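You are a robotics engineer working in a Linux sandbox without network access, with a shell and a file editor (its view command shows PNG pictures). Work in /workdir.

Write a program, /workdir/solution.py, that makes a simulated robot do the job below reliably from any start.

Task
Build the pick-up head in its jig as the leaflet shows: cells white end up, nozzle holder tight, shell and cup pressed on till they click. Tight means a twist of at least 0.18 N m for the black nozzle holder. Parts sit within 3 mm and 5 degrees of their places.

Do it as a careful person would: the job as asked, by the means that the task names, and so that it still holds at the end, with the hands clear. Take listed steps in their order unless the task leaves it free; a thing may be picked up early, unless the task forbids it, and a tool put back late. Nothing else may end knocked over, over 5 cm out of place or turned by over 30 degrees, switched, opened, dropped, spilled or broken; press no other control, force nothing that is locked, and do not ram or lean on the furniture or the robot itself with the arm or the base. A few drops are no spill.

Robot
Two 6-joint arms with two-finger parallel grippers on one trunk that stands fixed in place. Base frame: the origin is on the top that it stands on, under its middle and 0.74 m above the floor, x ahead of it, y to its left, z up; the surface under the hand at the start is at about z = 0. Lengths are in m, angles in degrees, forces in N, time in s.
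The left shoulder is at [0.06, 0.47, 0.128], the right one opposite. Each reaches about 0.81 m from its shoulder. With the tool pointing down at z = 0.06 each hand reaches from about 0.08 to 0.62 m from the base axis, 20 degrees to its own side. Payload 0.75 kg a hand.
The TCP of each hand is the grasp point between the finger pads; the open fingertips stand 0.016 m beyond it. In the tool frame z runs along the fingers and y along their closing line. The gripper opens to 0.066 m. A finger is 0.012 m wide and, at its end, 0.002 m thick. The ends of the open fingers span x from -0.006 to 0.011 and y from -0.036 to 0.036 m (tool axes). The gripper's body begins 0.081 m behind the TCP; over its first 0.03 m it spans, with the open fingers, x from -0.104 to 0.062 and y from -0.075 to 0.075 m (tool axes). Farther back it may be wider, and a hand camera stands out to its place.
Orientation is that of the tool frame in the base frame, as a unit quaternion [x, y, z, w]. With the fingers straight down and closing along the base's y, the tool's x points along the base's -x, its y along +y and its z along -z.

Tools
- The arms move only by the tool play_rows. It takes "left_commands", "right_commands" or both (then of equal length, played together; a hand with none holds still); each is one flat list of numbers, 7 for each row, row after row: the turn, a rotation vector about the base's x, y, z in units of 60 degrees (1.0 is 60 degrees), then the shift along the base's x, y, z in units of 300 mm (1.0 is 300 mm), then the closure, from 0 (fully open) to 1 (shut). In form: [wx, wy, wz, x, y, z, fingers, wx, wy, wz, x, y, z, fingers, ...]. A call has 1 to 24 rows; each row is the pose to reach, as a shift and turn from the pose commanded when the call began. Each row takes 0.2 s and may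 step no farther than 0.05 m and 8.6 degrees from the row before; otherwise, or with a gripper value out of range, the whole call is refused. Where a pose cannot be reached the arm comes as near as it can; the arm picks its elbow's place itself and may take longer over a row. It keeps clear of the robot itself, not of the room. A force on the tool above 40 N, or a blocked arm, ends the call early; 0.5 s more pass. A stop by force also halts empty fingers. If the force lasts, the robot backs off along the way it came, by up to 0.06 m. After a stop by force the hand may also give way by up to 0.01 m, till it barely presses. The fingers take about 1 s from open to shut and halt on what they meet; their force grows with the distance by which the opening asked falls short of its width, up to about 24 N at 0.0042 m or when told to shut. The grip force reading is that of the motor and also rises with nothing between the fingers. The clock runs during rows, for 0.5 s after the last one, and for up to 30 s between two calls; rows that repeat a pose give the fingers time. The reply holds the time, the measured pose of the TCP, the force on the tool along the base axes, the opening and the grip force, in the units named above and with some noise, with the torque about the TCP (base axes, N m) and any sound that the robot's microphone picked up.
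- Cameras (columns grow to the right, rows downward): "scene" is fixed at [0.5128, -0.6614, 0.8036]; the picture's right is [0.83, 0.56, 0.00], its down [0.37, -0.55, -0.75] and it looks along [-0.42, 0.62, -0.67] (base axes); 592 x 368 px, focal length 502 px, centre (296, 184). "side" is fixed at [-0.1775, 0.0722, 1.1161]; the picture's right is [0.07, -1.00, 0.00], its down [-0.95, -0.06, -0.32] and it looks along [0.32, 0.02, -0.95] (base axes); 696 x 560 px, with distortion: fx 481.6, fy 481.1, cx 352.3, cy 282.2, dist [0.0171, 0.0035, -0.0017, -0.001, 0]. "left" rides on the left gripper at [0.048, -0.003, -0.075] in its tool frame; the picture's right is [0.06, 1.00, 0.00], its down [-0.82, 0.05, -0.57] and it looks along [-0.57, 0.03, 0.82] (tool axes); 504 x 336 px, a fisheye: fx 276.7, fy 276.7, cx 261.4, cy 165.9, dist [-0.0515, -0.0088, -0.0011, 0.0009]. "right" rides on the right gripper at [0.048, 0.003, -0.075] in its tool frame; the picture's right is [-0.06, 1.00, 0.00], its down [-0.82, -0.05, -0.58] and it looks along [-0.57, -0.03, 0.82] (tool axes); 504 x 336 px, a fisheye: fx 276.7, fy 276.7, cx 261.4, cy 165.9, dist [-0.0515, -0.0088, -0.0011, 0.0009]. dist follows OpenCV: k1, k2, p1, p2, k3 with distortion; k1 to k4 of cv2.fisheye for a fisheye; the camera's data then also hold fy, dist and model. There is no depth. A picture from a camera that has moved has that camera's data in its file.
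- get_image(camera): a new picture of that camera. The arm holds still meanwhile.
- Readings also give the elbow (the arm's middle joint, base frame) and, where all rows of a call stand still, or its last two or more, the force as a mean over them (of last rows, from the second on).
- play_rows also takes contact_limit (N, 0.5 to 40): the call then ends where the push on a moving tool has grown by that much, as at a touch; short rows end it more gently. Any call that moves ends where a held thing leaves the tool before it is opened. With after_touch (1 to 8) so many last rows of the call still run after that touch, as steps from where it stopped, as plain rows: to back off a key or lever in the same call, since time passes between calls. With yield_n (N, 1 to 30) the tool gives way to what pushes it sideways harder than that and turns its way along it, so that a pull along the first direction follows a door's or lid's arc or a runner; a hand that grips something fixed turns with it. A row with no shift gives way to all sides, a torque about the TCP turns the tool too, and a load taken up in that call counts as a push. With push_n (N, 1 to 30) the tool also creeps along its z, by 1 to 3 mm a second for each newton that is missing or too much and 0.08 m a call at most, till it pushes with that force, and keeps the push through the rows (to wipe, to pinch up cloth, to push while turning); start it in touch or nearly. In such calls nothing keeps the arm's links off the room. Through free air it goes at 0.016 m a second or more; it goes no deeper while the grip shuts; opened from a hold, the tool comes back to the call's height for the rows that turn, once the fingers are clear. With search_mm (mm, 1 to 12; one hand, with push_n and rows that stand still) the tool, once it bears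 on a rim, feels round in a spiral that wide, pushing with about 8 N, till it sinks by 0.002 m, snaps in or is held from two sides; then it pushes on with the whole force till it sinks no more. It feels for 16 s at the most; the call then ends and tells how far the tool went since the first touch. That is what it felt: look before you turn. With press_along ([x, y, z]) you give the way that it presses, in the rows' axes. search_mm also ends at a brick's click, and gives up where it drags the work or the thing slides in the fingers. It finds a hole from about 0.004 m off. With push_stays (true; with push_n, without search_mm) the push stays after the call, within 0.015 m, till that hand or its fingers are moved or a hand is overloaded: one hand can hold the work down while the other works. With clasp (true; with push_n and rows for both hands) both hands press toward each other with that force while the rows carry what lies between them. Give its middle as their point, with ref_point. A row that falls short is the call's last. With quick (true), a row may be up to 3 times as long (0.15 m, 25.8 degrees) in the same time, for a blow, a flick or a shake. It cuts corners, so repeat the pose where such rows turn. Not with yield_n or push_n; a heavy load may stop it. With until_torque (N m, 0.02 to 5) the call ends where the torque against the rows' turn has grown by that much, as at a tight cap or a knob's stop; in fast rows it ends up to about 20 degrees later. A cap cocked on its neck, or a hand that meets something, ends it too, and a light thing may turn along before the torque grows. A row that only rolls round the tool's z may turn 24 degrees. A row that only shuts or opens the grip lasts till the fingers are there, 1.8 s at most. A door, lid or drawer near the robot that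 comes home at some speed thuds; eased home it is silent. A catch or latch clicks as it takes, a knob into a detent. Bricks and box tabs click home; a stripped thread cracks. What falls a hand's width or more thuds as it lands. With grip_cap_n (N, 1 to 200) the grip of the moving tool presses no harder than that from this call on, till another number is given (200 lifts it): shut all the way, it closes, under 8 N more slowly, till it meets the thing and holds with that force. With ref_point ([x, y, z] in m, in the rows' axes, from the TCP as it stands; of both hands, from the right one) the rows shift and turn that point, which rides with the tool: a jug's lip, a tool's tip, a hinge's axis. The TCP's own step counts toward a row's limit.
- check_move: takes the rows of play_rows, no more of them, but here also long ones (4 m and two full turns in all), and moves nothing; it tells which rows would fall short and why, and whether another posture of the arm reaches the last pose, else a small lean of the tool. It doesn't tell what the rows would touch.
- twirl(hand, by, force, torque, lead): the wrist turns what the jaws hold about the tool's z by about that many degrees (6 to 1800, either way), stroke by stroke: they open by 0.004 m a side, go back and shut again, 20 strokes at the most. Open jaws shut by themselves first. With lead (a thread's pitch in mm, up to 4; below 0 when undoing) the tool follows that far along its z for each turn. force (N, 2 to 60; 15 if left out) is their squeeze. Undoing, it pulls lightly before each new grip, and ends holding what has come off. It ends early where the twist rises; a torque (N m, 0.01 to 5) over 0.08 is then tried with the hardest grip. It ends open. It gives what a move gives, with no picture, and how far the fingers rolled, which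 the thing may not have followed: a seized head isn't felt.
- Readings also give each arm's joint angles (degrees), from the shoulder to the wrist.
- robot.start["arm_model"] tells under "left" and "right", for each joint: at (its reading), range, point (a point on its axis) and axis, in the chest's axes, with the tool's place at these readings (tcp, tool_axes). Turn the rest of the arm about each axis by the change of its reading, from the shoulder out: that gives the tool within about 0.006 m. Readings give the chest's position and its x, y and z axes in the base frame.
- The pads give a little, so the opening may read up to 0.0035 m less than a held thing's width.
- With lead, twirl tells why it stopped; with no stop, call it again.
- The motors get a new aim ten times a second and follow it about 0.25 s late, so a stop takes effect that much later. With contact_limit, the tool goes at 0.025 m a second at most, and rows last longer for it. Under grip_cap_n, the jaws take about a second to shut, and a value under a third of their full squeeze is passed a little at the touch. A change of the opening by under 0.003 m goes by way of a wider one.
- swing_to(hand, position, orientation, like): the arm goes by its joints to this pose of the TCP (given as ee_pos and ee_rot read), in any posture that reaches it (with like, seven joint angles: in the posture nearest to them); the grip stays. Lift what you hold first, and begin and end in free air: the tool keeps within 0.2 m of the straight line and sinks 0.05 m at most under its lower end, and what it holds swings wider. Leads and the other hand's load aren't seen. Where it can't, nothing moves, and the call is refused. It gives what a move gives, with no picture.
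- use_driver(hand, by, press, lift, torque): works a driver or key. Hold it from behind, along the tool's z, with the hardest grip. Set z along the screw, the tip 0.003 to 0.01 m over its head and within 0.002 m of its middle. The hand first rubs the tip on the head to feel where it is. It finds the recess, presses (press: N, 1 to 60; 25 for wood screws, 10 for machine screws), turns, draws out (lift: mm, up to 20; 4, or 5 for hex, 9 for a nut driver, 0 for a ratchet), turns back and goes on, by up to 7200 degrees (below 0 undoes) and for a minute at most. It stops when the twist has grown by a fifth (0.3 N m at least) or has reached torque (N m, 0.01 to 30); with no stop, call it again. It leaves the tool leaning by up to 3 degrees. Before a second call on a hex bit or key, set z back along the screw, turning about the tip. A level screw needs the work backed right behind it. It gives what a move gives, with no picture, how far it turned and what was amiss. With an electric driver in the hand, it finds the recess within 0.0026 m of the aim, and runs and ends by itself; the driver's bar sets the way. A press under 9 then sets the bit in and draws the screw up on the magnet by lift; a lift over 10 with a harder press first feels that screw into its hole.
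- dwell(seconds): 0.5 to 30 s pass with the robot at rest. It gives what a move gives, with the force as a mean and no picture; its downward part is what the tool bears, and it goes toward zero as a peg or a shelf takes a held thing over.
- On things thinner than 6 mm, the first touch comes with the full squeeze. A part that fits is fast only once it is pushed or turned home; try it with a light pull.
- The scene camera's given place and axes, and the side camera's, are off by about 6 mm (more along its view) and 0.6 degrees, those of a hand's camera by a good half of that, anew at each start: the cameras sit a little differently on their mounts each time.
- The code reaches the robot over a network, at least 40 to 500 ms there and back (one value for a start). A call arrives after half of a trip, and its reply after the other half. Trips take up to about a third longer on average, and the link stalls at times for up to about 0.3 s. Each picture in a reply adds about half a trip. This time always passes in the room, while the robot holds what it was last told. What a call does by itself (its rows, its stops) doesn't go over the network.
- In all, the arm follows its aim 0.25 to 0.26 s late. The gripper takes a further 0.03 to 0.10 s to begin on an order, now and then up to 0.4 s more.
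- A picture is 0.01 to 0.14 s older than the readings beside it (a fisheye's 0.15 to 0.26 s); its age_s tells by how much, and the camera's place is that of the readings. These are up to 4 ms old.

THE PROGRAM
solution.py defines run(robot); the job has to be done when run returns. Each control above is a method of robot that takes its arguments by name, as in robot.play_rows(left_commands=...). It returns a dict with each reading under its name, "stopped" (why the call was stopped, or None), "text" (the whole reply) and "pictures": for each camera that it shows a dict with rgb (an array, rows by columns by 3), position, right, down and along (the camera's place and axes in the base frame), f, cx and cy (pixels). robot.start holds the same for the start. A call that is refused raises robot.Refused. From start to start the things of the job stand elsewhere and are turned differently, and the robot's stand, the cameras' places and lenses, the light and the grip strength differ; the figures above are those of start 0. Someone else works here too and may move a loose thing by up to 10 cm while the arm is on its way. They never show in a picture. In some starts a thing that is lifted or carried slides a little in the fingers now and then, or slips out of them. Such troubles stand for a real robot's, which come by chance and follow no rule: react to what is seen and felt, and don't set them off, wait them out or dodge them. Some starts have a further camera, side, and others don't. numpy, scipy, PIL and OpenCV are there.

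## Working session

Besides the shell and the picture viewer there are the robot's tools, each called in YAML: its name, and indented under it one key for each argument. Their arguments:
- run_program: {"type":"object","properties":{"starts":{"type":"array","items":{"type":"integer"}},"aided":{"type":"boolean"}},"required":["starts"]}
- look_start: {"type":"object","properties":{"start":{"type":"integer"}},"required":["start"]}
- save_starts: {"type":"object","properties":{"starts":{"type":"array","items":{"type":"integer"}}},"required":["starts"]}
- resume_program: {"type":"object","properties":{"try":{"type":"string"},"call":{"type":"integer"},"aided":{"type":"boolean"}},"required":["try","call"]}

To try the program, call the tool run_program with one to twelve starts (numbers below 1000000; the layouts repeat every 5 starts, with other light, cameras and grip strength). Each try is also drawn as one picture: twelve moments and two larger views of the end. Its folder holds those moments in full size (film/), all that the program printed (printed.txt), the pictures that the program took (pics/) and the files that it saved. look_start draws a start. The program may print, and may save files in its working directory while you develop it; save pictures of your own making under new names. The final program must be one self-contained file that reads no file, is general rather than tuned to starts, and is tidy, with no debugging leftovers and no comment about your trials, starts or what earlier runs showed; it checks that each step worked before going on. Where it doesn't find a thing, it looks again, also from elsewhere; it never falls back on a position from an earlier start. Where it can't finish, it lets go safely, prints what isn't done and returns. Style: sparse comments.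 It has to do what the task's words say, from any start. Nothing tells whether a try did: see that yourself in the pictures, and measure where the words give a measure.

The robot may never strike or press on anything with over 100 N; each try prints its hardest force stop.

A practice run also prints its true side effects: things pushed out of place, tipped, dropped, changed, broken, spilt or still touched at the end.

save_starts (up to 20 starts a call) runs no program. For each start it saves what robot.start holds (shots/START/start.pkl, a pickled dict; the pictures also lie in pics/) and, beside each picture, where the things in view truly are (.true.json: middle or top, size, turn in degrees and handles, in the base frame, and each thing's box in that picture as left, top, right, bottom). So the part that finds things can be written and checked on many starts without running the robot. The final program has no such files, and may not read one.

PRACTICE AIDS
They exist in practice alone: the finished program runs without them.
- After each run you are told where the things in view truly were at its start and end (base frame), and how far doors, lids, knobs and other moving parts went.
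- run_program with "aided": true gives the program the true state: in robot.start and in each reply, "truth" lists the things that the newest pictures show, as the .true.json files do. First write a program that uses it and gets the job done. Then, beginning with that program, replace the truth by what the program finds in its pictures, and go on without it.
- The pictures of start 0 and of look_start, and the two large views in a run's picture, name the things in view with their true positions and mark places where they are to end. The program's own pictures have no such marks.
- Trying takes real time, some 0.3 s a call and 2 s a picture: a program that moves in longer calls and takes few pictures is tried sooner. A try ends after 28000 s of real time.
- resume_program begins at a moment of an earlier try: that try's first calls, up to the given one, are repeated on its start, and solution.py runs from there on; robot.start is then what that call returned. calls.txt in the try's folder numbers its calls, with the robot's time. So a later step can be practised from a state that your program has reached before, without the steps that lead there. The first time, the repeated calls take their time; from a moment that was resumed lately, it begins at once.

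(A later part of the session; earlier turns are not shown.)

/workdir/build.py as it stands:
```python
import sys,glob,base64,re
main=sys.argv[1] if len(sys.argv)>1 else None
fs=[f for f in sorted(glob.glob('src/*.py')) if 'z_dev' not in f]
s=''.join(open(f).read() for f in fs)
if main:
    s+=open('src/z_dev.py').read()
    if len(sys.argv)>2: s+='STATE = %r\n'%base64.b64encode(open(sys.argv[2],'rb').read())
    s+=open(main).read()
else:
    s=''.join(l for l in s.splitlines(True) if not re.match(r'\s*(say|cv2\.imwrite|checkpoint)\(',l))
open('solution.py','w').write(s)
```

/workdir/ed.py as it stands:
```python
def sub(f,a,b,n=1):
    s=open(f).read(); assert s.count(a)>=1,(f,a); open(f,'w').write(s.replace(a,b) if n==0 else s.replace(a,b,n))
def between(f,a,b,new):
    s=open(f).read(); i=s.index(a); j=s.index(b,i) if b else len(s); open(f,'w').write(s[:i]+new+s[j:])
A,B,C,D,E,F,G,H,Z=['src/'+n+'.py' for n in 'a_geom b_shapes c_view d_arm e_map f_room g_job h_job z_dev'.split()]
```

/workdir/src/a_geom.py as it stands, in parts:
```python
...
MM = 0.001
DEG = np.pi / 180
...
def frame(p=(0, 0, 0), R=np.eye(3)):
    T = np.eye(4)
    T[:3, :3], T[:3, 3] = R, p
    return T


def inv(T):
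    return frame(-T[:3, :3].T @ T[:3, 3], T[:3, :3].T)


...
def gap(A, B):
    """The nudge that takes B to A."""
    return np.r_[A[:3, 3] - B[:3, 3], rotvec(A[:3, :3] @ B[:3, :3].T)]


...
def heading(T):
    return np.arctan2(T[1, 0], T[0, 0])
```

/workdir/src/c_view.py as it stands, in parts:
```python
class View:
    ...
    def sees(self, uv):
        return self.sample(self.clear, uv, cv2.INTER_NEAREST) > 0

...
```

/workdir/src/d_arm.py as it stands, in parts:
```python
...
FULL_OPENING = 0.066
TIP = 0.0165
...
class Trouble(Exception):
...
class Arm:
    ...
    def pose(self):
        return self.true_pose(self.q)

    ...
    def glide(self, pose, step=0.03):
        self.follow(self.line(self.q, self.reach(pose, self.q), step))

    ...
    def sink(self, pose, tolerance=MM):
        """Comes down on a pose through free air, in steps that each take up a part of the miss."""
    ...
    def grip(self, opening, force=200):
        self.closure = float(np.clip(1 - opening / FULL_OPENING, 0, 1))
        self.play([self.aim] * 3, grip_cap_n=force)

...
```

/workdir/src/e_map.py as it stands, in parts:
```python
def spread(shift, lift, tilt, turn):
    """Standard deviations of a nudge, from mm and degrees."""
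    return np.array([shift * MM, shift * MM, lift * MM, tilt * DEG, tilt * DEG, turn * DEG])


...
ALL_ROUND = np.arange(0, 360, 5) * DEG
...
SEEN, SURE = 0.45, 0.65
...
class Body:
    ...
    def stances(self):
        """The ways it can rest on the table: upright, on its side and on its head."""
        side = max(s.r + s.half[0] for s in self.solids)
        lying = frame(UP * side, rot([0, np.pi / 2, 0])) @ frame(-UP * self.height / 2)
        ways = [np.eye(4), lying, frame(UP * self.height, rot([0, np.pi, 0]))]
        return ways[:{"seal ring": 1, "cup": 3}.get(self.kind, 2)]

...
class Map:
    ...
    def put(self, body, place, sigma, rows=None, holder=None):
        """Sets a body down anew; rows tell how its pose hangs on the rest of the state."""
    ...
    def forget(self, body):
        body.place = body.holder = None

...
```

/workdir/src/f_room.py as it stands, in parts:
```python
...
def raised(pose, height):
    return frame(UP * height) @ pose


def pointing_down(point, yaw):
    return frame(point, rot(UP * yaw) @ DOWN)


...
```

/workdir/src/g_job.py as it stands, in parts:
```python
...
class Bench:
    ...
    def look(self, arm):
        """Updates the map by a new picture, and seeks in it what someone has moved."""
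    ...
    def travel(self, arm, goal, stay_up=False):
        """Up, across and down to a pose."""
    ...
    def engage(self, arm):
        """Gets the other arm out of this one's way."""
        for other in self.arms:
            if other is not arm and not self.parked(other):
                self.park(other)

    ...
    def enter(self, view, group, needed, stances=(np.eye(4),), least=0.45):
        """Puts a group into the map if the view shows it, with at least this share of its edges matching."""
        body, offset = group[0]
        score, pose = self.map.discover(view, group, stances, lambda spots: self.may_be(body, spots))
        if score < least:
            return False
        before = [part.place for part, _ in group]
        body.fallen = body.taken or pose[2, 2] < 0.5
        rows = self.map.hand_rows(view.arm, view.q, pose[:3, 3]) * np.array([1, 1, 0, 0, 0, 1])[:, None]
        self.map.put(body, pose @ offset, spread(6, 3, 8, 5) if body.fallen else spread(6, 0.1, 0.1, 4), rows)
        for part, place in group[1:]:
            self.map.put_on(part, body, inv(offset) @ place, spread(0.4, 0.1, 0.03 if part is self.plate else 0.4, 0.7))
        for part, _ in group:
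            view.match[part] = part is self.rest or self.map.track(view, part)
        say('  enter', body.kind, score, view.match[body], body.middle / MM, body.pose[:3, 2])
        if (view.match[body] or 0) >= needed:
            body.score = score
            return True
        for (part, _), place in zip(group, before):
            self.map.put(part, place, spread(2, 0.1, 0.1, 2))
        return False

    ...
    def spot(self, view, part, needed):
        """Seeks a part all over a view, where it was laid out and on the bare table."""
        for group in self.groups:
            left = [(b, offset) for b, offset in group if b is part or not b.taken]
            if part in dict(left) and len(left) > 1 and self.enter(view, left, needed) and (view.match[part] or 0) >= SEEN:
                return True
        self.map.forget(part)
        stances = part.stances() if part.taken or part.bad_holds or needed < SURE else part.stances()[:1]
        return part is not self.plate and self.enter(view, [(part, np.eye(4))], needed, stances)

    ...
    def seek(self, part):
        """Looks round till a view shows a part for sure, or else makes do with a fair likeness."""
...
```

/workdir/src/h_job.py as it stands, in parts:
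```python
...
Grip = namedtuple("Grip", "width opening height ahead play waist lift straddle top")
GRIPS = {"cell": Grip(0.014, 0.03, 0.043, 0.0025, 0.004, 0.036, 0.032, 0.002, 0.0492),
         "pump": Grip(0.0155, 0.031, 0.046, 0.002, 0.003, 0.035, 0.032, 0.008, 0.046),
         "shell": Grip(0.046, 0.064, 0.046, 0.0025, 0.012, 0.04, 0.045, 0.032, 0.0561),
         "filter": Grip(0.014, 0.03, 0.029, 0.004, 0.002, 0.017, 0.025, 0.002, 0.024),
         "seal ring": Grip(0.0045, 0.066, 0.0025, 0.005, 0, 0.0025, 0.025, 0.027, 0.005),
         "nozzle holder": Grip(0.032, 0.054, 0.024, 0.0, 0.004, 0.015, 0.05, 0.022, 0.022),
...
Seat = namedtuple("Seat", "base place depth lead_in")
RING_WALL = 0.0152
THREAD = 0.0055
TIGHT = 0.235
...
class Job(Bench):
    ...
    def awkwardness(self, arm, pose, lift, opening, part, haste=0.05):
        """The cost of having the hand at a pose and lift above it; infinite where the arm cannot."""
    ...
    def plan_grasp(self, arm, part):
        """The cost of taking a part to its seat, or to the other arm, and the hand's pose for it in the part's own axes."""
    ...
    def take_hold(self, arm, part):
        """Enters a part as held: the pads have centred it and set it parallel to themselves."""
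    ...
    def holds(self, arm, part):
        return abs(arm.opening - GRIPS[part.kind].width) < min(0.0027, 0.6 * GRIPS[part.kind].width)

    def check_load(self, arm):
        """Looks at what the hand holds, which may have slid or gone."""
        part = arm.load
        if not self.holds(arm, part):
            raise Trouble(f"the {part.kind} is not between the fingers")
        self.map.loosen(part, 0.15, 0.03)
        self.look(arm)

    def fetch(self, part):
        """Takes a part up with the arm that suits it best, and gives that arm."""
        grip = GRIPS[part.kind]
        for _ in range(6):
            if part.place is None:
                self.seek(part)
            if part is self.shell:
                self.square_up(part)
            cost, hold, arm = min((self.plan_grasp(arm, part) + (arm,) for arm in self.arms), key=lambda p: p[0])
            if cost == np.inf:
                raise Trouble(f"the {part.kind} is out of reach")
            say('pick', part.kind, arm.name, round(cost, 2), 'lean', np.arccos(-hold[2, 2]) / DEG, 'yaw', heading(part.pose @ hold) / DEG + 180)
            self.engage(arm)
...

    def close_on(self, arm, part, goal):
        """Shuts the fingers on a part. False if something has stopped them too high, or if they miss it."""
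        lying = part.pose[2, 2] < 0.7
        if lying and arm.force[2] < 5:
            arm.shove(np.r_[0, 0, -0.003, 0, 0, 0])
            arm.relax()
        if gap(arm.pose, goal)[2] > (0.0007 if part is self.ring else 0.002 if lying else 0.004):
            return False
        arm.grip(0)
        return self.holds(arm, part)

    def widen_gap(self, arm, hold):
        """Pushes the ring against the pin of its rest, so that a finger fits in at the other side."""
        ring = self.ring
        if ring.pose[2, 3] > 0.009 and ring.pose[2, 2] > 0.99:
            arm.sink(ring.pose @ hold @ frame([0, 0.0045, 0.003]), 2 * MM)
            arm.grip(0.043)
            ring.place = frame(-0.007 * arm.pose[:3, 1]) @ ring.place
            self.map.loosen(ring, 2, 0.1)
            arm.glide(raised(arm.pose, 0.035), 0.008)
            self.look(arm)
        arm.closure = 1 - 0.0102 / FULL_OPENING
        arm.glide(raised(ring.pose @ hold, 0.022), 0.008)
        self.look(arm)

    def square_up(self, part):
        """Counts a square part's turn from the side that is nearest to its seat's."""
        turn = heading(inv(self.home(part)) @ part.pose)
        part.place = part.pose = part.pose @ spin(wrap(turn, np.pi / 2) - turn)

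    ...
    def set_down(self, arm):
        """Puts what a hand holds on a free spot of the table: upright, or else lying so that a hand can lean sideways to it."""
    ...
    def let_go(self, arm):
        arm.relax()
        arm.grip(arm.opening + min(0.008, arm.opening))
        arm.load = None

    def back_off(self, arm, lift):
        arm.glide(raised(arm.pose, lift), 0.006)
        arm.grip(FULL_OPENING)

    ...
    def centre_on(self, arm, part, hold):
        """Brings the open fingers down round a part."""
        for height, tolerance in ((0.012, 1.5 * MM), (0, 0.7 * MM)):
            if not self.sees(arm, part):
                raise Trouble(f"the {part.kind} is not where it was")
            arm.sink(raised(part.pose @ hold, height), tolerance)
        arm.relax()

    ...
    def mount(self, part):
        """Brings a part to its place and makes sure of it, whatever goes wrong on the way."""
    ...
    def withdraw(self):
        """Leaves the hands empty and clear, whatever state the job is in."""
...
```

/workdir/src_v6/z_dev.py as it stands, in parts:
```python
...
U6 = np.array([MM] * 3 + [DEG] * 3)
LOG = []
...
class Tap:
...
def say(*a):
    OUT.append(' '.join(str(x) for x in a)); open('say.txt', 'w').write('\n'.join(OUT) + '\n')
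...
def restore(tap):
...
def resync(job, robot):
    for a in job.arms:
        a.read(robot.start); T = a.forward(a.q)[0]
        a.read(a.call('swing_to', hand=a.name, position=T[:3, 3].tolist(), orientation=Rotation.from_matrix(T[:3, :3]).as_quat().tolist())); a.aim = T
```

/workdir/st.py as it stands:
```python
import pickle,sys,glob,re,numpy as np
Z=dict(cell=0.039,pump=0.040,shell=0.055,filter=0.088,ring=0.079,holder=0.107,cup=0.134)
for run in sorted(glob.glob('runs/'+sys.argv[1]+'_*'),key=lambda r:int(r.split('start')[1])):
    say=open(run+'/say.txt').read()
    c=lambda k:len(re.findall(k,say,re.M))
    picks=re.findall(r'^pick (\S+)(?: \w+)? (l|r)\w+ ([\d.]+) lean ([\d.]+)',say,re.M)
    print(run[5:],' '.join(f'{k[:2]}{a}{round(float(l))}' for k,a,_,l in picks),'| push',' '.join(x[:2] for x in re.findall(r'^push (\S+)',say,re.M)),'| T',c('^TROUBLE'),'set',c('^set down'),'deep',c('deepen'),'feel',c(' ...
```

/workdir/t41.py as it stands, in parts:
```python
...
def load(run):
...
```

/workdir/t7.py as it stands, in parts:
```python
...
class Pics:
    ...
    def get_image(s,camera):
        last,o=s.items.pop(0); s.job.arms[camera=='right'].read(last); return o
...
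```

View /workdir/v/a.png

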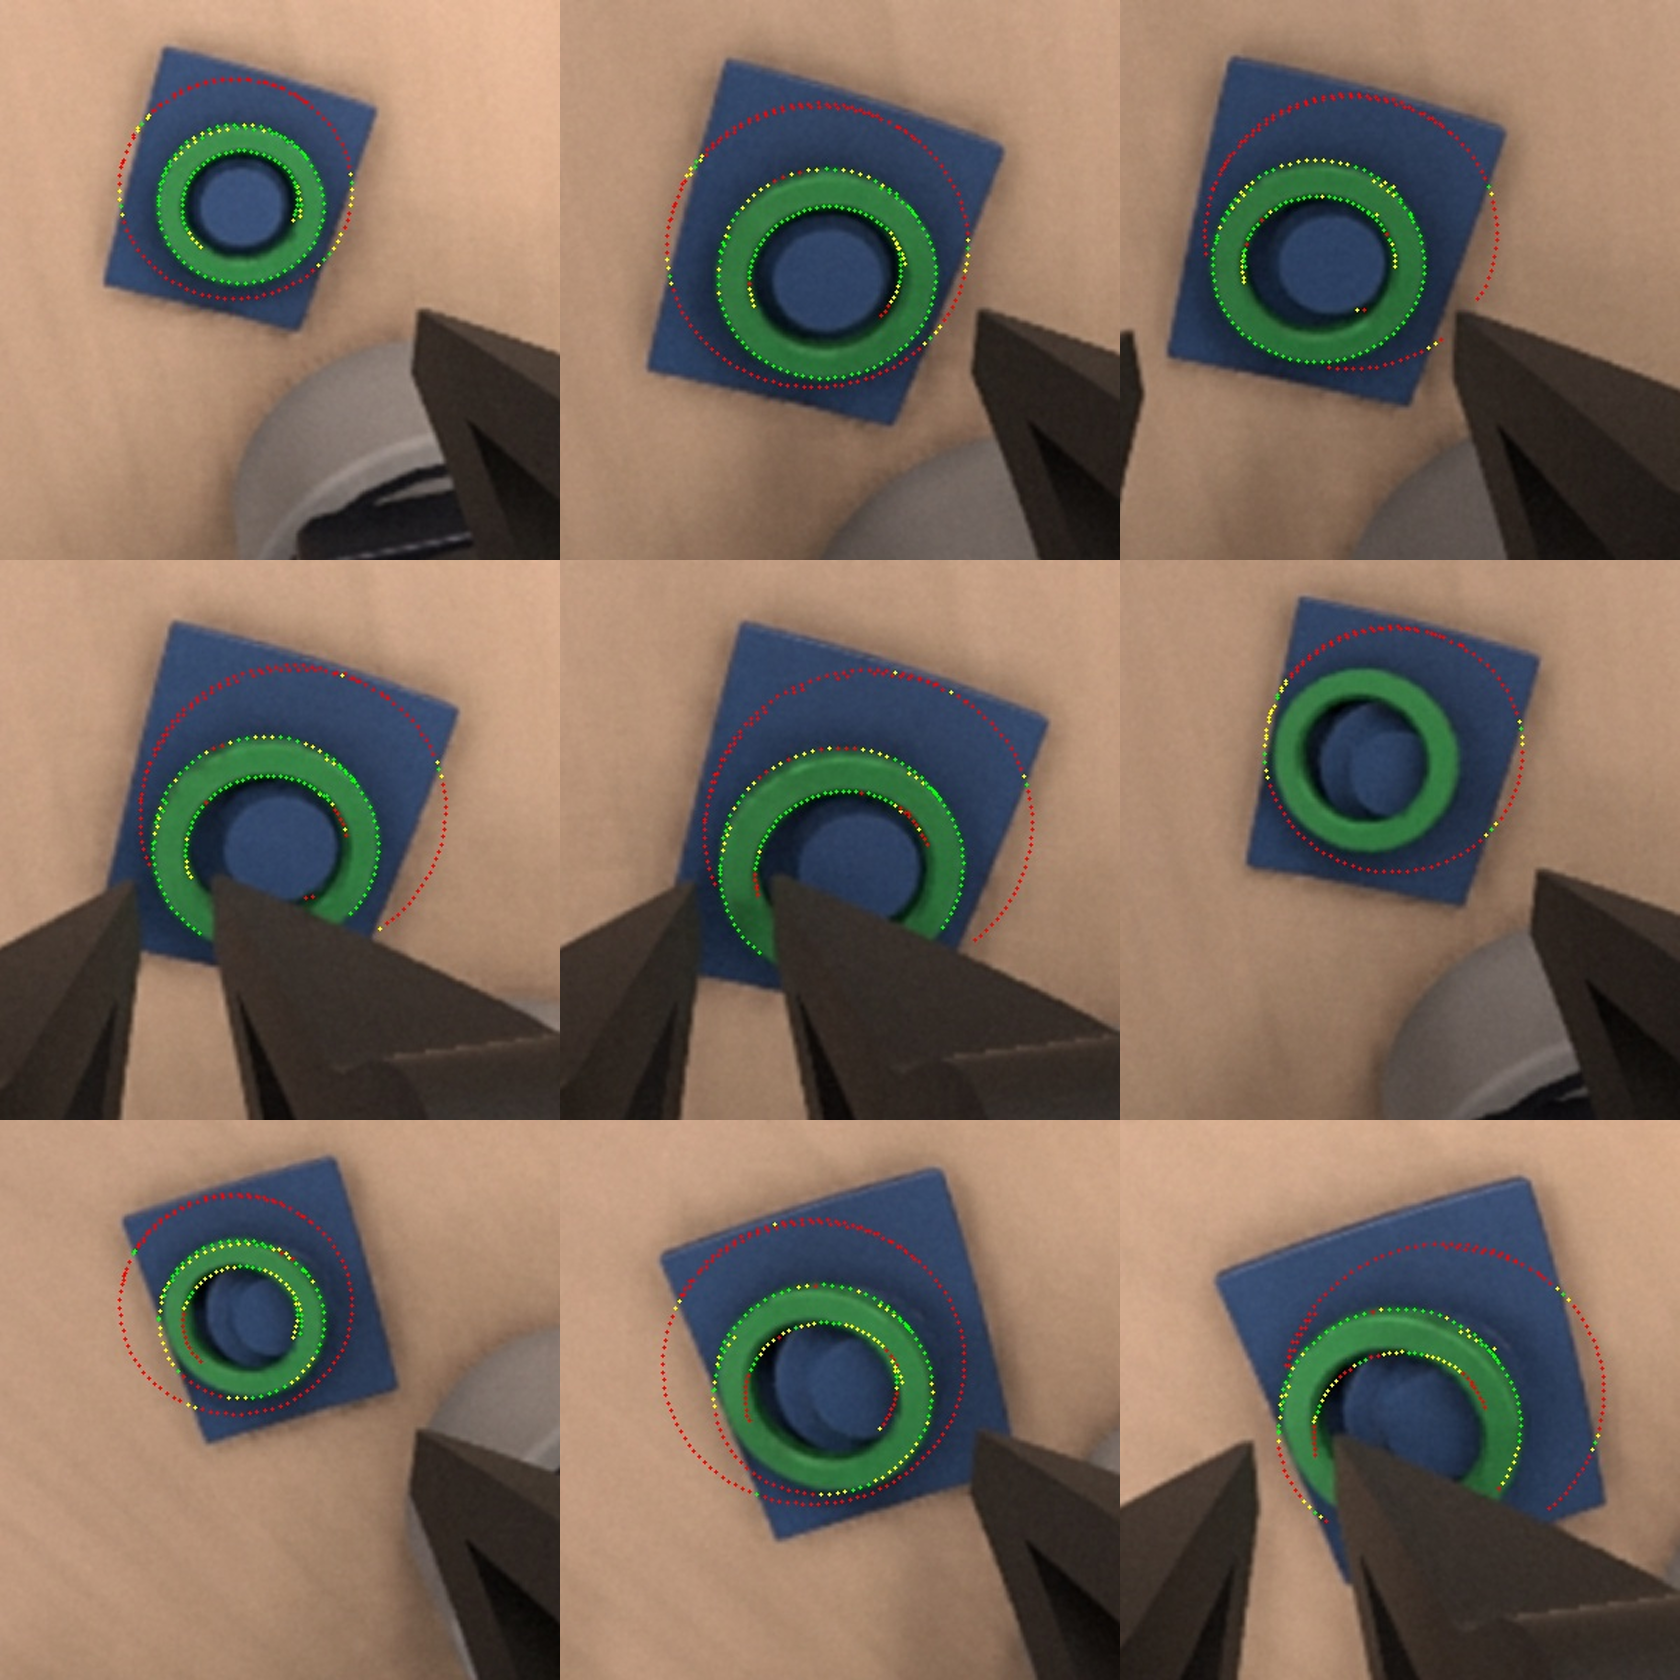

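```bash
cd /workdir; cat > t49.py <<'EOF'
import glob,re,sys,numpy as np
for f in sorted(g for b in sys.argv[2:] for g in glob.glob(f'runs/{b}_start*/say.txt')):
    kind=None; S=[]
    for l in open(f):
        if l.startswith('pick'): kind=l.split()[1]; arm='right' if ' right ' in l else 'left'; yaw=float(l.split()[-1]); S=[]
        elif l.startswith(' look'): S=[]
        elif l.startswith('  sink'): S.append([float(x) for x in re.search(r'\[(.*?)\]',l).group(1).split()][:3])
        elif l.startswith((' held',' MISSED')) and kind==sys.argv[1]:
            print(f[5:17],arm[0],int(yaw),' '.join(f'{np.hypot(s[0],s[1]):.1f}/{s[2]:.1f}' for s in S),'|',re.sub(r'\s+',' ',l)[:44])
EOF
python3 t49.py seal 049 052 053
```

```text
049_start100 l 289 1.1/6.8 0.7/3.8 1.1/2.2 1.1/0.5 1.4/-1.0 1.7/-3.0 2.3/-5.5 1.8/-5.5 1.3/-5.5 1.6/-5.6 1.5/-5.8 1.3/-6.0 1.1/-5.9 0.9/-6.0 0.7/-1.9 |  held 0.0056 33.0 [ 5.83 15.2 17.13] [-0.17 
049_start101 l 269 1.0/4.0 1.0/3.4 1.3/1.0 1.2/0.7 0.6/-2.1 0.6/1.9 1.1/0.1 1.1/-0.1 0.6/-0.7 |  held 0.0053 33.3 [ 5.25 15.2 18.44] [-0.08 
049_start102 r 80 1.1/6.6 1.3/3.0 1.7/2.1 1.1/0.3 0.9/0.1 0.8/-1.6 0.8/2.4 0.6/2.1 0.4/0.3 |  held 0.0053 23.2 [ 4.93 15.2 18.85] [-0.15 
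049_start103 r 77 1.1/6.3 0.5/2.3 0.8/1.4 0.7/-0.5 0.7/3.5 0.6/1.7 0.5/1.2 1.5/-1.5 1.5/-1.6 0.9/-2.1 0.6/-2.3 |  held 0.0057 23.3 [ 5.42 15.2 16.88] [-0.14 
049_start104 r 31 0.4/6.1 1.9/3.3 1.2/0.3 1.5/-3.0 1.1/1.0 1.5/1.1 1.4/0.9 0.6/-0.7 0.6/3.3 1.0/-0.1 1.3/-0.1 0.9/-0.1 0.9/-0.3 0.6/-0.2 |  held 0.0054 32.6 [ 5.67 15.2 18.94] [-0.22 
049_start105 l 300 1.2/6.3 0.5/3.2 0.6/-0.1 0.6/3.9 1.5/1.5 1.0/1.3 0.2/0.8 0.2/0.5 |  held 0.0055 26.0 [ 4.87 15.2 19.31] [-0.05 
049_start106 l 279 0.7/0.8 0.7/0.9 1.0/-1.2 1.0/-1.6 1.0/-1.6 0.7/-0.3 0.7/3.7 1.1/5.2 1.5/3.2 1.3/2.3 1.0/0.5 1.0/0.2 1.1/0.1 1.9/-1.8 1.3/-1.8 1.4/-1.8 1.5/-1.9 1.5/-1.9 1.4/-1.9 0.9/-1.9 |  held 0.0055 32.6 [ 4.49 15.2 17.04] [-0.01 
049_start107 r 79 0.4/5.9 1.3/3.2 1.5/1.2 0.9/0.1 1.5/-1.1 1.3/-2.0 0.6/-2.1 0.6/1.9 1.9/2.0 1.6/1.5 1.3/1.3 1.1/1.1 1.0/0.9 0.5/0.7 1.3/-1.0 1.3/-1.2 0.9/-1.5 0.8/-1.7 1.1/-2.1 1.0/-2.4 0.8/-2.5 |  held 0.0053 33.0 [ 5.65 15.2 16.45] [-0.26 
049_start108 r 80 1.1/2.5 0.9/2.3 0.8/0.9 1.2/0.8 1.2/0.7 1.9/0.2 1.5/-0.3 0.8/-1.8 1.0/-2.0 0.7/-2.1 0.7/1.9 0.8/1.8 0.4/1.6 1.1/-0.6 1.2/-1.6 1.0/-1.6 1.2/-2.1 1.0/-2.2 0.8/-2.3 0.7/-2.5 |  held 0.0054 29.0 [ 5.57 15.2 16.6 ] [-0.06 
049_start109 r 30 1.1/6.5 0.5/2.6 0.7/0.5 0.7/4.5 0.3/2.6 |  MISSED [-0.71 2.61 1.51 0.62 0.11 0.12] 0.0
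049_start109 r 59 0.7/5.3 2.7/4.0 2.2/3.2 1.7/2.9 1.7/-0.9 1.7/-2.2 0.8/-2.8 0.5/-2.9 0.5/1.1 0.5/1.0 1.4/0.2 0.6/-2.1 |  held 0.0055 33.0 [ 5.35 15.2 16.86] [-0.19 
052_start110 l 280 0.7/6.4 0.4/4.1 0.9/0.9 0.8/0.4 0.8/4.4 0.9/2.9 0.6/-0.8 |  held 0.0056 33.3 [ 4.69 15.2 18.02] [-0.01 
052_start111 l 251 0.5/6.3 3.3/3.7 1.2/0.8 1.6/0.8 0.7/0.6 0.7/4.6 0.2/4.6 0.7/1.8 1.3/1.1 0.3/-0.8 |  held 0.0055 33.0 [ 4.65 15.2 17.42] [ 0.07 
052_start112 r 79 0.6/6.2 0.8/3.2 1.1/0.2 0.9/-1.1 1.1/-1.2 1.1/-1.4 1.2/-2.5 1.3/-3.1 1.2/-4.0 0.5/-4.0 0.5/-0.0 |  held 0.0056 29.3 [ 6.16 15.2 18.81] [-0.19 
052_start113 r 75 1.4/6.1 1.5/3.3 0.8/0.2 0.8/4.2 0.2/3.2 0.4/1.0 0.5/0.0 |  held 0.0056 32.9 [ 5.14 15.2 18.78] [-0.12 
052_start114 r 31 1.3/6.2 1.1/5.8 0.8/2.6 1.6/-1.9 0.6/-2.4 0.6/1.6 0.5/1.4 0.5/0.9 0.5/0.6 |  held 0.0056 32.7 [ 6.07 15.2 19.1 ] [-0.22 
052_start115 l 281 0.9/6.6 1.0/2.4 1.0/1.1 1.0/-0.2 1.1/-1.2 1.1/-1.4 0.7/-3.5 0.7/0.5 |  held 0.0056 32.8 [ 5.59 15.2 19.25] [-0.07 
052_start116 l 269 0.9/4.4 0.6/1.0 0.6/0.5 0.6/4.5 0.3/3.3 0.6/2.0 0.4/-0.5 |  held 0.0055 29.7 [ 4.46 15.2 18.24] [ 0.07 
052_start117 r 80 1.2/6.3 0.7/3.2 0.2/2.0 0.4/0.8 1.2/-0.2 1.3/-0.7 0.7/-1.1 0.7/2.9 0.8/0.4 1.6/-0.8 0.4/-1.5 |  held 0.0056 19.8 [ 5.29 15.2 17.62] [-0.24 
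052_start118 r 79 0.4/6.5 0.3/2.2 0.2/1.4 0.4/0.2 0.4/4.2 0.4/1.4 0.3/0.6 |  held 0.0057 21.2 [ 4.78 15.2 18.71] [ 0.08 
052_start119 r 32 1.0/6.8 1.2/3.3 1.2/1.2 1.0/-0.4 0.2/-1.8 0.2/2.2 0.6/0.4 |  held 0.0055 33.0 [ 4.62 15.2 19.26] [ 0.06 
053_start118 r 79 0.6/6.9 1.0/3.4 0.5/0.7 0.9/-0.1 0.9/-0.3 1.0/-0.7 1.0/-1.5 1.1/-1.7 1.2/-3.2 1.2/-3.6 1.0/-3.5 0.9/-3.9 0.8/-4.0 0.8/-0.0 |  held 0.0057 20.8 [ 5.58 15.2 18.91] [-0.14 
053_start118 r 269 0.7/6.6 0.8/2.7 0.6/1.1 0.6/0.9 0.9/0.1 0.5/-0.4 0.5/3.6 0.7/1.1 0.8/0.1 |  held 0.0057 21.6 [ 5.62 15.2 19.35] [5.85 0
053_start120 l 300 0.5/6.8 0.7/3.0 0.3/0.3 0.3/4.3 0.1/1.9 0.2/0.5 |  held 0.0057 22.9 [ 4.56 15.2 16.93] [0.14 0
053_start121 l 269 0.2/5.3 0.5/3.8 0.6/1.5 1.3/-3.0 1.4/-3.3 1.1/-4.3 0.4/-4.3 0.4/-0.3 |  held 0.0053 25.9 [ 4.67 15.2 18.55] [-0.06 
053_start122 r 80 0.7/7.0 0.9/3.5 0.7/1.0 1.2/-0.5 1.5/-1.8 1.5/-1.9 1.8/-3.6 1.6/-4.7 1.5/-4.5 1.6/-4.6 0.8/-4.8 0.8/-0.8 |  MISSED [ 0.04 0.66 -0.84 0.05 -0.2 -0.09] 0
053_start122 r 49 0.4/7.0 0.5/2.4 0.4/0.7 0.4/0.5 0.4/4.5 1.9/1.5 1.0/1.2 0.2/0.2 |  MISSED [-0.35 -0.78 -1.14 -0.03 -0.14 0.11]
053_start122 r 20 1.1/3.7 0.5/3.2 1.6/1.8 0.8/0.7 0.7/0.3 0.7/4.3 0.9/1.1 1.3/1.0 0.1/0.2 |  MISSED [ 0.03 -0.33 0.03 0.02 0.05 -0.09] 0
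053_start122 r 90 1.0/6.6 1.2/2.6 1.4/0.6 1.3/-0.6 1.4/-0.8 1.1/-2.0 1.0/-2.1 1.1/-2.4 1.0/-2.6 0.2/-3.1 0.2/0.9 0.3/0.7 0.1/0.5 |  MISSED [ 0.16 0.6 0.1 0.26 0.11 -0.02] 0.0 
053_start122 r 160 0.5/6.4 1.1/2.9 0.4/1.7 0.5/0.6 1.3/-0.2 1.0/-1.1 0.8/-1.3 0.8/-1.6 0.8/2.4 0.4/1.9 |  MISSED [ 0.14 0.86 1.75 0.23 -0.44 -0.07] 0
053_start123 r 85 0.6/6.2 0.7/1.9 0.8/-0.8 0.8/3.2 0.9/1.1 0.6/0.9 0.5/0.6 |  held 0.0053 29.2 [ 4.77 15.2 18.79] [ 0.01 
053_start124 r 31 0.8/6.6 0.2/5.2 1.1/2.4 1.0/1.1 0.4/-0.3 0.4/3.7 0.5/3.5 1.0/0.4 0.3/-2.0 |  held 0.0056 33.4 [ 5.3 15.2 17. ] [-0.12 -0
053_start125 l 280 0.5/5.2 0.8/1.9 0.9/1.6 1.0/1.0 2.1/-1.6 1.9/-2.4 1.4/-2.9 1.4/-3.1 1.5/-3.3 1.5/-3.4 1.4/-3.5 1.2/-4.1 2.0/-4.6 0.3/-4.8 0.3/-0.8 |  held 0.0057 32.6 [ 4.82 15.2 18.06] [ 0.05 
053_start126 l 269 1.2/6.9 1.4/2.6 1.2/-0.0 1.2/0.1 0.1/0.8 1.0/-2.3 0.8/-2.5 0.5/-3.2 0.5/0.8 0.5/0.4 |  held 0.0056 20.4 [ 3.99 15.2 19.21] [0.24 0
053_start127 r 79 0.7/5.5 1.1/3.2 0.9/1.3 0.7/0.7 0.3/0.3 0.3/4.3 1.1/0.8 0.3/0.5 |  held 0.0053 33.3 [ 5.03 15.2 19.16] [-0.09 
053_start127 l 139 0.7/6.0 0.5/2.9 0.7/-0.2 0.7/3.8 0.9/2.2 0.4/0.5 |  MISSED [-0.06 -0.35 0.75 -0.16 -0.22 -0.35]
053_start127 l 159 0.5/6.8 0.8/3.6 1.1/-0.1 0.9/-0.3 1.1/-0.4 0.8/-1.0 0.8/-1.3 0.7/-1.5 0.7/2.5 0.4/1.5 0.3/1.1 0.8/-0.7 1.0/-1.0 0.9/-1.5 1.0/-1.9 0.2/-1.9 |  held 0.0056 32.7 [ 5.63 15.2 17.17] [ 0.29 
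053_start128 r 75 0.7/6.7 0.8/1.8 1.6/1.1 1.0/0.6 1.3/-0.3 0.7/-1.2 0.7/2.8 1.2/2.3 1.0/1.5 0.6/-0.3 |  held 0.0057 32.4 [ 4.18 15.2 18.58] [-0.03 
053_start129 r 32 0.6/6.5 2.3/4.5 0.8/-1.5 0.8/2.5 0.7/1.9 0.7/1.7 1.0/-0.5 0.9/-0.7 0.9/-0.8 0.8/-0.8 |  held 0.0054 33.1 [ 4.39 15.2 18.22] [ 0.01 
```

```bash
cd /workdir; for b in 049 052 053; do python3 st.py $b | grep -v 053_start122 | sed 's/ ce.*| push/ push/; s/| T.*ring/ ring/'; done; awk '/checkpoint 5/{f=1} /checkpoint 6/{f=0} f' runs/053_start127/say.txt | grep -v "route\|  sink" | cut -c1-220; grep -n -B8 -A6 "fell short" runs/053_start127/say.txt | cut -c1-200
```

```text
049_start100 push se cu  ring ['17.13']
049_start101 push se cu  ring ['18.44']
049_start102 push se se no cu  ring ['18.85']
049_start103 push se se cu  ring ['16.88']
049_start104 push cu  ring ['18.94']
049_start105 push cu  ring ['19.31']
049_start106 push se cu  ring ['17.04']
049_start107 push cu  ring ['16.45']
049_start108 push sh se cu  ring ['16.6']
049_start109 push se se cu  ring ['16.86']
052_start110 push se cu  ring ['18.02']
052_start111 push cu  ring ['17.42']
052_start112 push cu  ring ['18.81']
052_start113 push cu  ring ['18.78']
052_start114 push cu  ring ['19.1']
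052_start115 push cu  ring ['19.25']
052_start116 push cu  ring ['18.24']
052_start117 push se cu  ring ['17.62']
052_start118 push se cu  ring ['18.71']
052_start119 push cu  ring ['19.26']
053_start118 push cu  ring ['18.91', '19.35']
053_start120 push cu  ring ['16.93']
053_start121 push cu  ring ['18.55']
053_start123 push cu  ring ['18.79']
053_start124 push se cu  ring ['17.']
053_start125 push cu  ring ['18.06']
053_start126 push se cu  ring ['19.21']
053_start127 push ce cu  ring ['19.16', '17.17']
053_start128 push cu  ring ['18.58']
053_start129 push cu  ring ['18.22']
== checkpoint 5 call 279 t None
pick seal ring right 0.61 lean 0.0 yaw 79.86136370626652
 look58 c282 [ 0.03 -0.14 -0.07 -0.03  0.04  0.02] jig:0.93 shel:0.94 seal:0.89 nozz:0.73 
 look59 c284 [ 0.1  -0.17 -0.   -0.04 -0.02 -0.05] jig:0.95 seal:0.80 
 look60 c291 [-0.05 -0.    0.09 -0.01  0.    0.02] jig:0.90 seal:0.87 
 look61 c293 [ 0.11 -0.12 -0.19 -0.02 -0.03  0.01] seal:0.89 
 look62 c297 [ 0.12  0.02 -0.21  0.   -0.02 -0.  ] seal:0.79 
 held 0.0053 33.3 [ 5.03 15.2  19.16] [-0.09 -0.  ]
 look63 c306 [-0.02  0.01  0.01 -0.01 -0.   -0.  ] seal:0.81 held [ 4.18 14.36 19.79] [0.11 0.75]
insert seal ring 0.47
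TROUBLE the right arm was stopped (stopped in row 17 (right hand): the held thing left the tool; the commanded pose is now the measured one) call 307
 look64 c314 [ 0.77 -0.24  0.81  0.13 -0.18  0.02] jig:0.85 rack:0.71 shel:0.96 nozz:0.89 cup:0.67 
 look65 c316 [-0.79  0.51  0.1  -0.03  0.36  0.1 ] jig:0.91 shel:0.77 nozz:0.90 filt:0.93 
 look66 c318 [ 0.12  0.09  0.17 -0.07 -0.1  -0.09] shel:0.82 nozz:0.93 filt:1.00 
 look67 c320 [ 0.    0.06 -0.12 -0.07 -0.02  0.08] nozz:1.00 cup:1.00 
 look68 c322 [ 0.    0.08 -0.03  0.03 -0.02 -0.01] cup:0.89 
 look69 c325 [-0.42 -0.79  0.08 -0.42  0.14  0.01] nozz:0.93 cup:0.90 
 look70 c327 [ 0.43  1.02  0.24  0.39 -0.2   0.01] nozz:0.93 cup:0.88 filt:0.85 
 look71 c330 [ 0.25 -1.2  -0.47  0.22 -0.06  0.1 ] jig:0.90 shel:0.53 nozz:0.88 filt:0.77 
 look72 c332 [ 0.07  0.55  0.14  0.05 -0.    0.04] rack:1.00 jig:0.93 shel:0.87 nozz:0.86 filt:0.68 
  enter seal ring 0.5181468409236077 0.825 [100.53 120.25   2.53] [-0.05  0.04  1.  ]
pick seal ring left 0.63 lean 0.0 yaw 139.9879672635212
 look73 c335 [-0.84  1.39 -0.36  0.15  0.07 -0.2 ] jig:0.93 rack:0.99 shel:0.96 seal:0.62 
 look74 c337 [ 0.25 -0.19 -0.18 -0.09  0.1  -0.12] jig:0.87 rack:0.95 shel:0.92 seal:0.72 
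 look75 c339 [ 0.14 -0.03  0.03 -0.06 -0.08  0.04] jig:0.87 rack:0.95 shel:0.89 seal:0.64 
 look76 c344 [-0.39 -0.11 -0.    0.06 -0.04 -0.  ] jig:0.91 rack:0.90 shel:0.98 seal:0.68 
 MISSED [-0.06 -0.35  0.75 -0.16 -0.22 -0.35] 0.0 [ 0.7 -0.9  3.4]
 look77 c354 [ 0.04  0.15  0.1   0.07 -0.31  0.11] jig:0.88 rack:0.96 shel:0.91 
 look78 c357 [ 0.72 -1.88  0.09 -0.25  0.22  0.03] jig:0.83 shel:0.72 nozz:0.92 filt:0.91 
 look79 c359 [0.17 0.5  0.34 0.12 0.08 0.07] rack:1.00 jig:0.93 shel:0.86 nozz:0.87 filt:0.89 
  enter seal ring 0.5652686481011379 0.8679245283018868 [ 96.92 124.76   2.67] [-0.2   0.01  0.98]
pick seal ring left 1.07 lean 0.0 yaw 159.63434773223034
 look80 c361 [-0.1   1.41 -0.76  0.01  0.45 -0.15] jig:0.92 rack:0.99 shel:0.91 seal:0.88 
 look81 c363 [-0.76 -0.62  0.25 -0.01 -0.08 -0.11] jig:0.89 rack:0.96 shel:0.84 seal:0.74 
 look82 c365 [ 0.06  0.02 -0.19 -0.04 -0.01  0.01] jig:0.78 rack:0.94 seal:0.71 
 look83 c368 [ 0.04 -0.13 -0.06 -0.01 -0.02  0.02] jig:0.76 rack:0.93 seal:0.80 
 held 0.0056 32.7 [ 5.63 15.2  17.17] [ 0.29 -0.  ]
 look84 c385 [ 0.2  -0.12  0.06 -0.08 -0.05  0.02] seal:0.84 jig:0.82 rack:0.93 shel:0.94 held [ 4.01 14.74 17.25] [1.   0.17]
insert seal ring 0.04
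 look85 c387 [ 0.51 -0.07  0.59 -0.06 -0.01  0.09] seal:0.85 jig:0.97 rack:0.99 shel:0.88 nozz:0.97 held [ 4.08 14.73 17.16] [ 1.28 -0.05]
 look86 c389 [-0.76  0.01  0.04  0.02 -0.06  0.05] seal:0.92 jig:0.96 rack:0.98 shel:0.83 nozz:0.99 filt:0.67 held [ 4.05 14.73 17.15] [ 1.51 -0.21]
 look87 c393 [-0.17  0.34 -0.01  0.02 -0.02  0.02] seal:0.93 jig:0.95 rack:0.99 shel:0.98 nozz:0.95 filt:0.94 held [ 4.04 14.73 17.11] [ 1.65 -0.36]
  step [-0.03  0.31  1.87] [-1.4  0.5  1.6] None | 
  step [ 0.23 -0.23  2.17] [-0.2  0.8  2.2] None | 
  step [ 0.33 -0.69  2.03] [-0.1  1.8  4.4] None | 
  step [ 0.3  -1.72  1.78] [-0.7  0.6  6.9] None | 
 look88 c406 [ 0.08  0.04 -0.16 -0.05 -0.14  0.  ] jig:0.79 rack:1.00 shel:0.76 nozz:0.92 filt:0.81 
  merits [0.74 0.71 0.68 0.   0.   0.   0.52 0.   0.46 0.39 0.47 0.35 0.44 0.38 0.45 0.43 0.42 0.26 0.   0.   0.   0.   0.4 ]
 result [ 0.27 -0.54  0.6   0.29 -0.14 -0.  ] []
581-== checkpoint 7 call 714 t None
582-pick cup right 0.94 lean 11.999999999999986 yaw 110.74811945207657
583-  route 1 [0.3] 17
584-  route 1 [0.3] 14
585- look116 c717 [-0.26 -0.92 -0.61 -0.02 -0.01 -0.02] jig:0.95 cup:0.93 
586-  route 1 [0.3] 6
587- look117 c719 [ 0.28 -0.02 -0.69  0.07  0.07  0.05] jig:0.71 cup:0.98 
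588-  sink [-1.47 -3.95 15.78 -0.19  0.59  0.55] [0.1 0.9 3.3]
589:TROUBLE the right arm fell short call 720
590-pick cup right 0.96 lean 11.999999999999986 yaw 110.76658074634598
591-  route 1 [0.3] 3
592- look118 c728 [-0.32 -0.06  0.02  0.02  0.05  0.04] jig:0.96 cup:0.97 
593-  route 1 [0.3] 5
594- look119 c730 [ 0.15  0.13 -0.28  0.03  0.04  0.01] jig:0.92 cup:0.97 
595-  sink [-0.82 -1.92 11.83 -0.54  0.19 -0.03] [0.1 1.4 2.7]
```

```bash
cd /workdir; python3 - <<'EOF'
import pickle
s,L=pickle.load(open('runs/053_start127/log.pkl','rb'))
for i in (717,719,720):
    n,k,o=L[i]; print(i,n,str(k)[:300]); print('\n'.join(l for l in o['text'].split('\n') if not l.startswith(('left','chest'))))
EOF
cat x_drop.py
```

```text
717 play_rows {'right_commands': [-0.01794003588889058, 0.008425268584210293, 0.002320444302195147, -0.005879381285707752, -0.012604947147158615, 0.00031209873391812215, 0.48484848484848486, -0.005641375594903142, 0.012167567813196898, 0.0008962418927049221, 0.0005148301481294748, -0.008184310121833368, -0.000194
t: 1115.3
right_ee_pos: [0.1289, -0.2323, 0.045]
right_ee_rot: [0.834, -0.542, -0.089, -0.052]
right_wrist_force: [0.1, 0.9, 3.3]
right_wrist_torque: [-0.13, 0.07, 0.05]
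right_opening: 0.0341
right_grip_force: 0.1
right_joint angles: [66.6, -13.1, 0.0, 143.2, 13.2, 43.1, -56.5]
right_elbow: [0.056, -0.4791, 0.4341]
right joints allow a turn about the tool's z of: [230.0, -120.0]
719 play_rows {'right_commands': [0.0009627599620899871, -0.0029284771266695686, -0.0027601155790405872, 0.0014706114114510875, 0.003950867772632427, -0.01347088493197574, 0.48484848484848486, 0.001925519924179963, -0.005856954253339126, -0.0055202311580811615, 0.0029412228229020827, 0.007901735545264948, -0.0269
t: 1117.0
right_ee_pos: [0.1306, -0.2302, 0.0375]
right_ee_rot: [0.832, -0.545, -0.088, -0.054]
right_wrist_force: [0.6, 1.1, 2.6]
right_wrist_torque: [-0.16, 0.07, 0.03]
right_opening: 0.0341
right_grip_force: 0.0
right_joint angles: [66.6, -11.6, 0.0, 143.6, 13.5, 40.9, -56.7]
right_elbow: [0.0591, -0.472, 0.4341]
right joints allow a turn about the tool's z of: [230.0, -120.0]
720 dwell {'seconds': 1}
t: 1118.6
right_ee_pos: [0.1305, -0.2299, 0.0369]
right_ee_rot: [0.832, -0.545, -0.087, -0.056]
right_wrist_force: [1.8, 1.0, 3.2]
right_mean force: [0.93, 1.0, 2.54]
right_wrist_torque: [-0.11, 0.11, 0.01]
right_opening: 0.0341
right_grip_force: 0.1
right_joint angles: [66.7, -11.6, 0.0, 143.8, 13.5, 40.5, -56.6]
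right_elbow: [0.0591, -0.472, 0.4341]
DROPS = {}
_carry = Job.carry
def carry(self, arm, part, goal):
    k = self.parts.index(part)
    if k in PLAN and k not in DROPS:
        DROPS[k] = 1
        rng = np.random.default_rng(SEED + k)
        end = eased(arm, raised(goal() @ inv(part.place), 0.01))
        across = self.route(arm, end)
        path = arm.line(arm.q, across[0], 0.015) + across[1:]
        n = int(rng.integers(1, len(path) + 1))
        arm.follow(path[:n])
        w = arm.opening
        say('DROP', part.kind, n, len(path), (arm.pose @ part.place)[:3, 3] / MM)
        arm.grip(w + 0.005); arm.grip(0); arm.dwell()
        arm.picture(); say('  lies', truth(part.kind.split()[-1]))
        raise Trouble('staged')
    return _carry(self, arm, part, goal)
Job.carry = carry
_run = run
def run(robot):
    global PLAN, SEED
    SEED = int(robot.start['pictures']['scene']['rgb'].sum() % 100000)
    PLAN = PLANS[SEED % len(PLANS)]
    tap = Tap(robot)
    try:
        _run(tap)
        for a in ('left', 'right'): tap.get_image(camera=a)
    finally: pickle.dump((robot.start, LOG), open('log.pkl', 'wb'))
PLANS = [(0, 4, 7), (1, 5, 6), (2, 5, 7), (3, 4, 6)]
```

```bash
cd /workdir; cat > e3.py <<'EOF'
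from ed import *
sub(G,"body.fallen = body.taken or pose[2, 2] < 0.5","body.fallen = body.taken or bool(body.bad_holds) or pose[2, 2] < 0.5")
sub(G,"stances = part.stances() if part.taken or part.bad_holds or needed < SURE else part.stances()[:1]",
      "stances = part.stances()[:3 if part.taken else 2 if part.bad_holds or needed < SURE else 1]")
sub(H,'"seal ring": Grip(0.0045, 0.066, 0.0025, 0.005,','"seal ring": Grip(0.0045, 0.066, 0.0019, 0.005,')
sub(H,"RING_WALL = 0.0152\n","RING_WALL, RING_SQUEEZED = 0.0152, 0.031\n")
sub(H,"(0.0007 if part is self.ring","(0.0013 if part is self.ring")
sub(H,"frame([0, 0.0045, 0.003])","frame([0, 0.0045, 0.0024])")
sub(H,"""        return abs(arm.opening - GRIPS[part.kind].width) < min(0.0027, 0.6 * GRIPS[part.kind].width)
""","""        widths = [GRIPS[part.kind].width] + [RING_SQUEEZED + 0.001] * (part is self.ring)
        return any(abs(arm.opening - width) < 0.0027 for width in widths)
""")
between(H,"        for _ in range(6):\n            if part.place is None:","    def close_on",'''        for attempt in range(6):
            if part.place is None:
                self.seek(part)
            if part is self.shell:
                self.square_up(part)
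            if part is self.ring and (attempt == 3 or part.pose[2, 3] > 0.006 and part.pose[2, 2] < 0.995):
                self.free_ring()
            cost, hold, arm = min((self.plan_grasp(arm, part) + (arm,) for arm in self.arms), key=lambda p: p[0])
            if cost == np.inf:
                raise Trouble(f"the {part.kind} is out of reach")
            say('pick', part.kind, arm.name, round(cost, 2), 'lean', np.arccos(-hold[2, 2]) / DEG, 'yaw', heading(part.pose @ hold) / DEG + 180)
            self.engage(arm)
            arm.closure = 1 - grip.opening / FULL_OPENING
            planned = part.pose
            try:
                self.travel(arm, raised(part.pose @ hold, grip.lift + 0.01), stay_up=True)
            except Trouble:
                part.bad_holds.append(planned @ hold)
                raise
            view = self.look(arm)
            if (view.match.get(part) or 0) < SEEN:
                self.map.forget(part)
                self.spot(view, part, SURE)
                continue
            if np.linalg.norm(gap(part.pose, planned)[:3]) > 0.012:
                continue
            self.travel(arm, raised(part.pose @ hold, grip.lift))
            seen = self.sees(arm, part)
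            if seen and self.awkwardness(arm, part.pose @ hold, grip.lift, grip.opening, part) > 1.5 * cost + 2:
                part.bad_holds.append(planned @ hold)
                continue
            if seen and self.come_down(arm, part, hold) and self.close_on(arm, part, part.pose @ hold):
                self.take_hold(arm, part)
                say(' held', arm.opening, arm.reply[arm.name + '_grip_force'], part.place[:3, 3] / MM, part.place[:2, 2] / DEG)
                arm.glide(raised(arm.pose, grip.lift), 0.004)
                self.check_load(arm)
                return arm
            say(' MISSED', gap(arm.pose, part.pose @ hold) / U6, arm.opening, arm.force)
            part.bad_holds.append(planned @ hold)
            self.map.forget(part)
            self.let_go(arm)
            self.back_off(arm, grip.lift + 0.025)
        raise Trouble(f"the {part.kind} could not be picked up")

    def come_down(self, arm, part, hold):
        """Brings the open fingers to their hold on a part. False if it is lost from sight."""
        if part is self.ring:
            self.widen_gap(arm, hold)
        arm.sink(raised(part.pose @ hold, 0.01), 1.5 * MM)
        if not self.sees(arm, part):
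            return False
        arm.sink(raised(part.pose @ hold, 0.0045), 0.8 * MM)
        arm.sink(part.pose @ hold, 0.8 * MM)
        return True

''')
sub(H,"    def square_up(self",'''    def free_ring(self):
        """Takes the ring round the outside where no finger fits into it, and lays it on the bare table."""
        ring = self.ring
        poses = [pointing_down(ring.middle, yaw) @ frame([-0.004, 0, 0.002 - TIP]) for yaw in ALL_ROUND[::3]]
        plans = [(self.awkwardness(arm, pose, 0.03, 0.05, ring) + 20 * abs(ring.pose[:3, 2] @ pose[:3, 1]), arm, inv(ring.pose) @ pose)
                 for arm in self.arms for pose in poses]
        cost, arm, hold = min(plans, key=lambda p: p[0])
        say('free ring', cost, arm.name, ring.middle / MM, ring.pose[:3, 2])
        if cost == np.inf:
            raise Trouble("the seal ring is out of reach")
        self.engage(arm)
        arm.closure = 1 - 0.05 / FULL_OPENING
        self.travel(arm, raised(ring.pose @ hold, 0.03))
        self.centre_on(arm, ring, hold)
        arm.grip(RING_SQUEEZED)
        say(' squeezed', arm.opening, arm.reply[arm.name + '_grip_force'])
        self.map.put(ring, inv(arm.pose) @ ring.pose, spread(1, 1, 3, 1), holder=arm)
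        arm.load, ring.taken = ring, True
        arm.glide(raised(arm.pose, 0.025), 0.004)
        self.set_down(arm)

    def square_up(self''')
EOF
python3 e3.py; cat > x_ring2.py <<'EOF'
def run(robot):
    tap = Tap(robot)
    try:
        job = restore(tap); resync(job, robot)
        job.ring.bad_holds.append(job.arms[1].pose); job.map.forget(job.ring)
        job.back_off(job.arms[1], 0.05)
        try: job.mount(job.ring); print('done')
        except Trouble as e: print('TROUBLE', e); say('TROUBLE', e)
        job.withdraw()
        for a in ('left', 'right'): tap.get_image(camera=a)
    finally: pickle.dump((robot.start, LOG), open('log.pkl', 'wb'))
EOF
python3 build.py x_ring2.py runs/053_start122/state_5.pkl; python3 -c "import solution"; sed -n 296,304p runs/053_start122/calls.txt | cut -c1-150
```

```text
296 534.7 s play_rows
297 536.0 s play_rows
298 537.5 s play_rows
299 540.4 s play_rows
300 542.7 s play_rows
301 543.1 s get_image
302 546.9 s play_rows
303 547.2 s get_image
304 551.7 s play_rows
```

```bash
cd /workdir; grep -n "def free_ring\|def come_down\|RING_SQUEEZED" src/h_job.py; tail -12 solution.py | cut -c1-150; ls runs | tail -3
```

```text
15:RING_WALL, RING_SQUEEZED = 0.0152, 0.031
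115:        widths = [GRIPS[part.kind].width] + [RING_SQUEEZED + 0.001] * (part is self.ring)
173:    def come_down(self, arm, part, hold):
209:    def free_ring(self):
223:        arm.grip(RING_SQUEEZED)
STATE = b'gASVKz4AAAAAAACMA0pvYpRRKYGUfZQojARyb29tlIwEUm9vbZRRKYGUfZQojARyb3dzlIwWbnVtcHkuX2NvcmUubXVsdGlhcnJheZSMDF9yZWNvbnN0cnVjdJSTlIwFbnVtcHmUjAdu
def run(robot):
    tap = Tap(robot)
    try:
        job = restore(tap); resync(job, robot)
        job.ring.bad_holds.append(job.arms[1].pose); job.map.forget(job.ring)
        job.back_off(job.arms[1], 0.05)
        try: job.mount(job.ring); print('done')
        except Trouble as e: print('TROUBLE', e); say('TROUBLE', e)
        job.withdraw()
        for a in ('left', 'right'): tap.get_image(camera=a)
    finally: pickle.dump((robot.start, LOG), open('log.pkl', 'wb'))
053_start127
053_start128
053_start129
```

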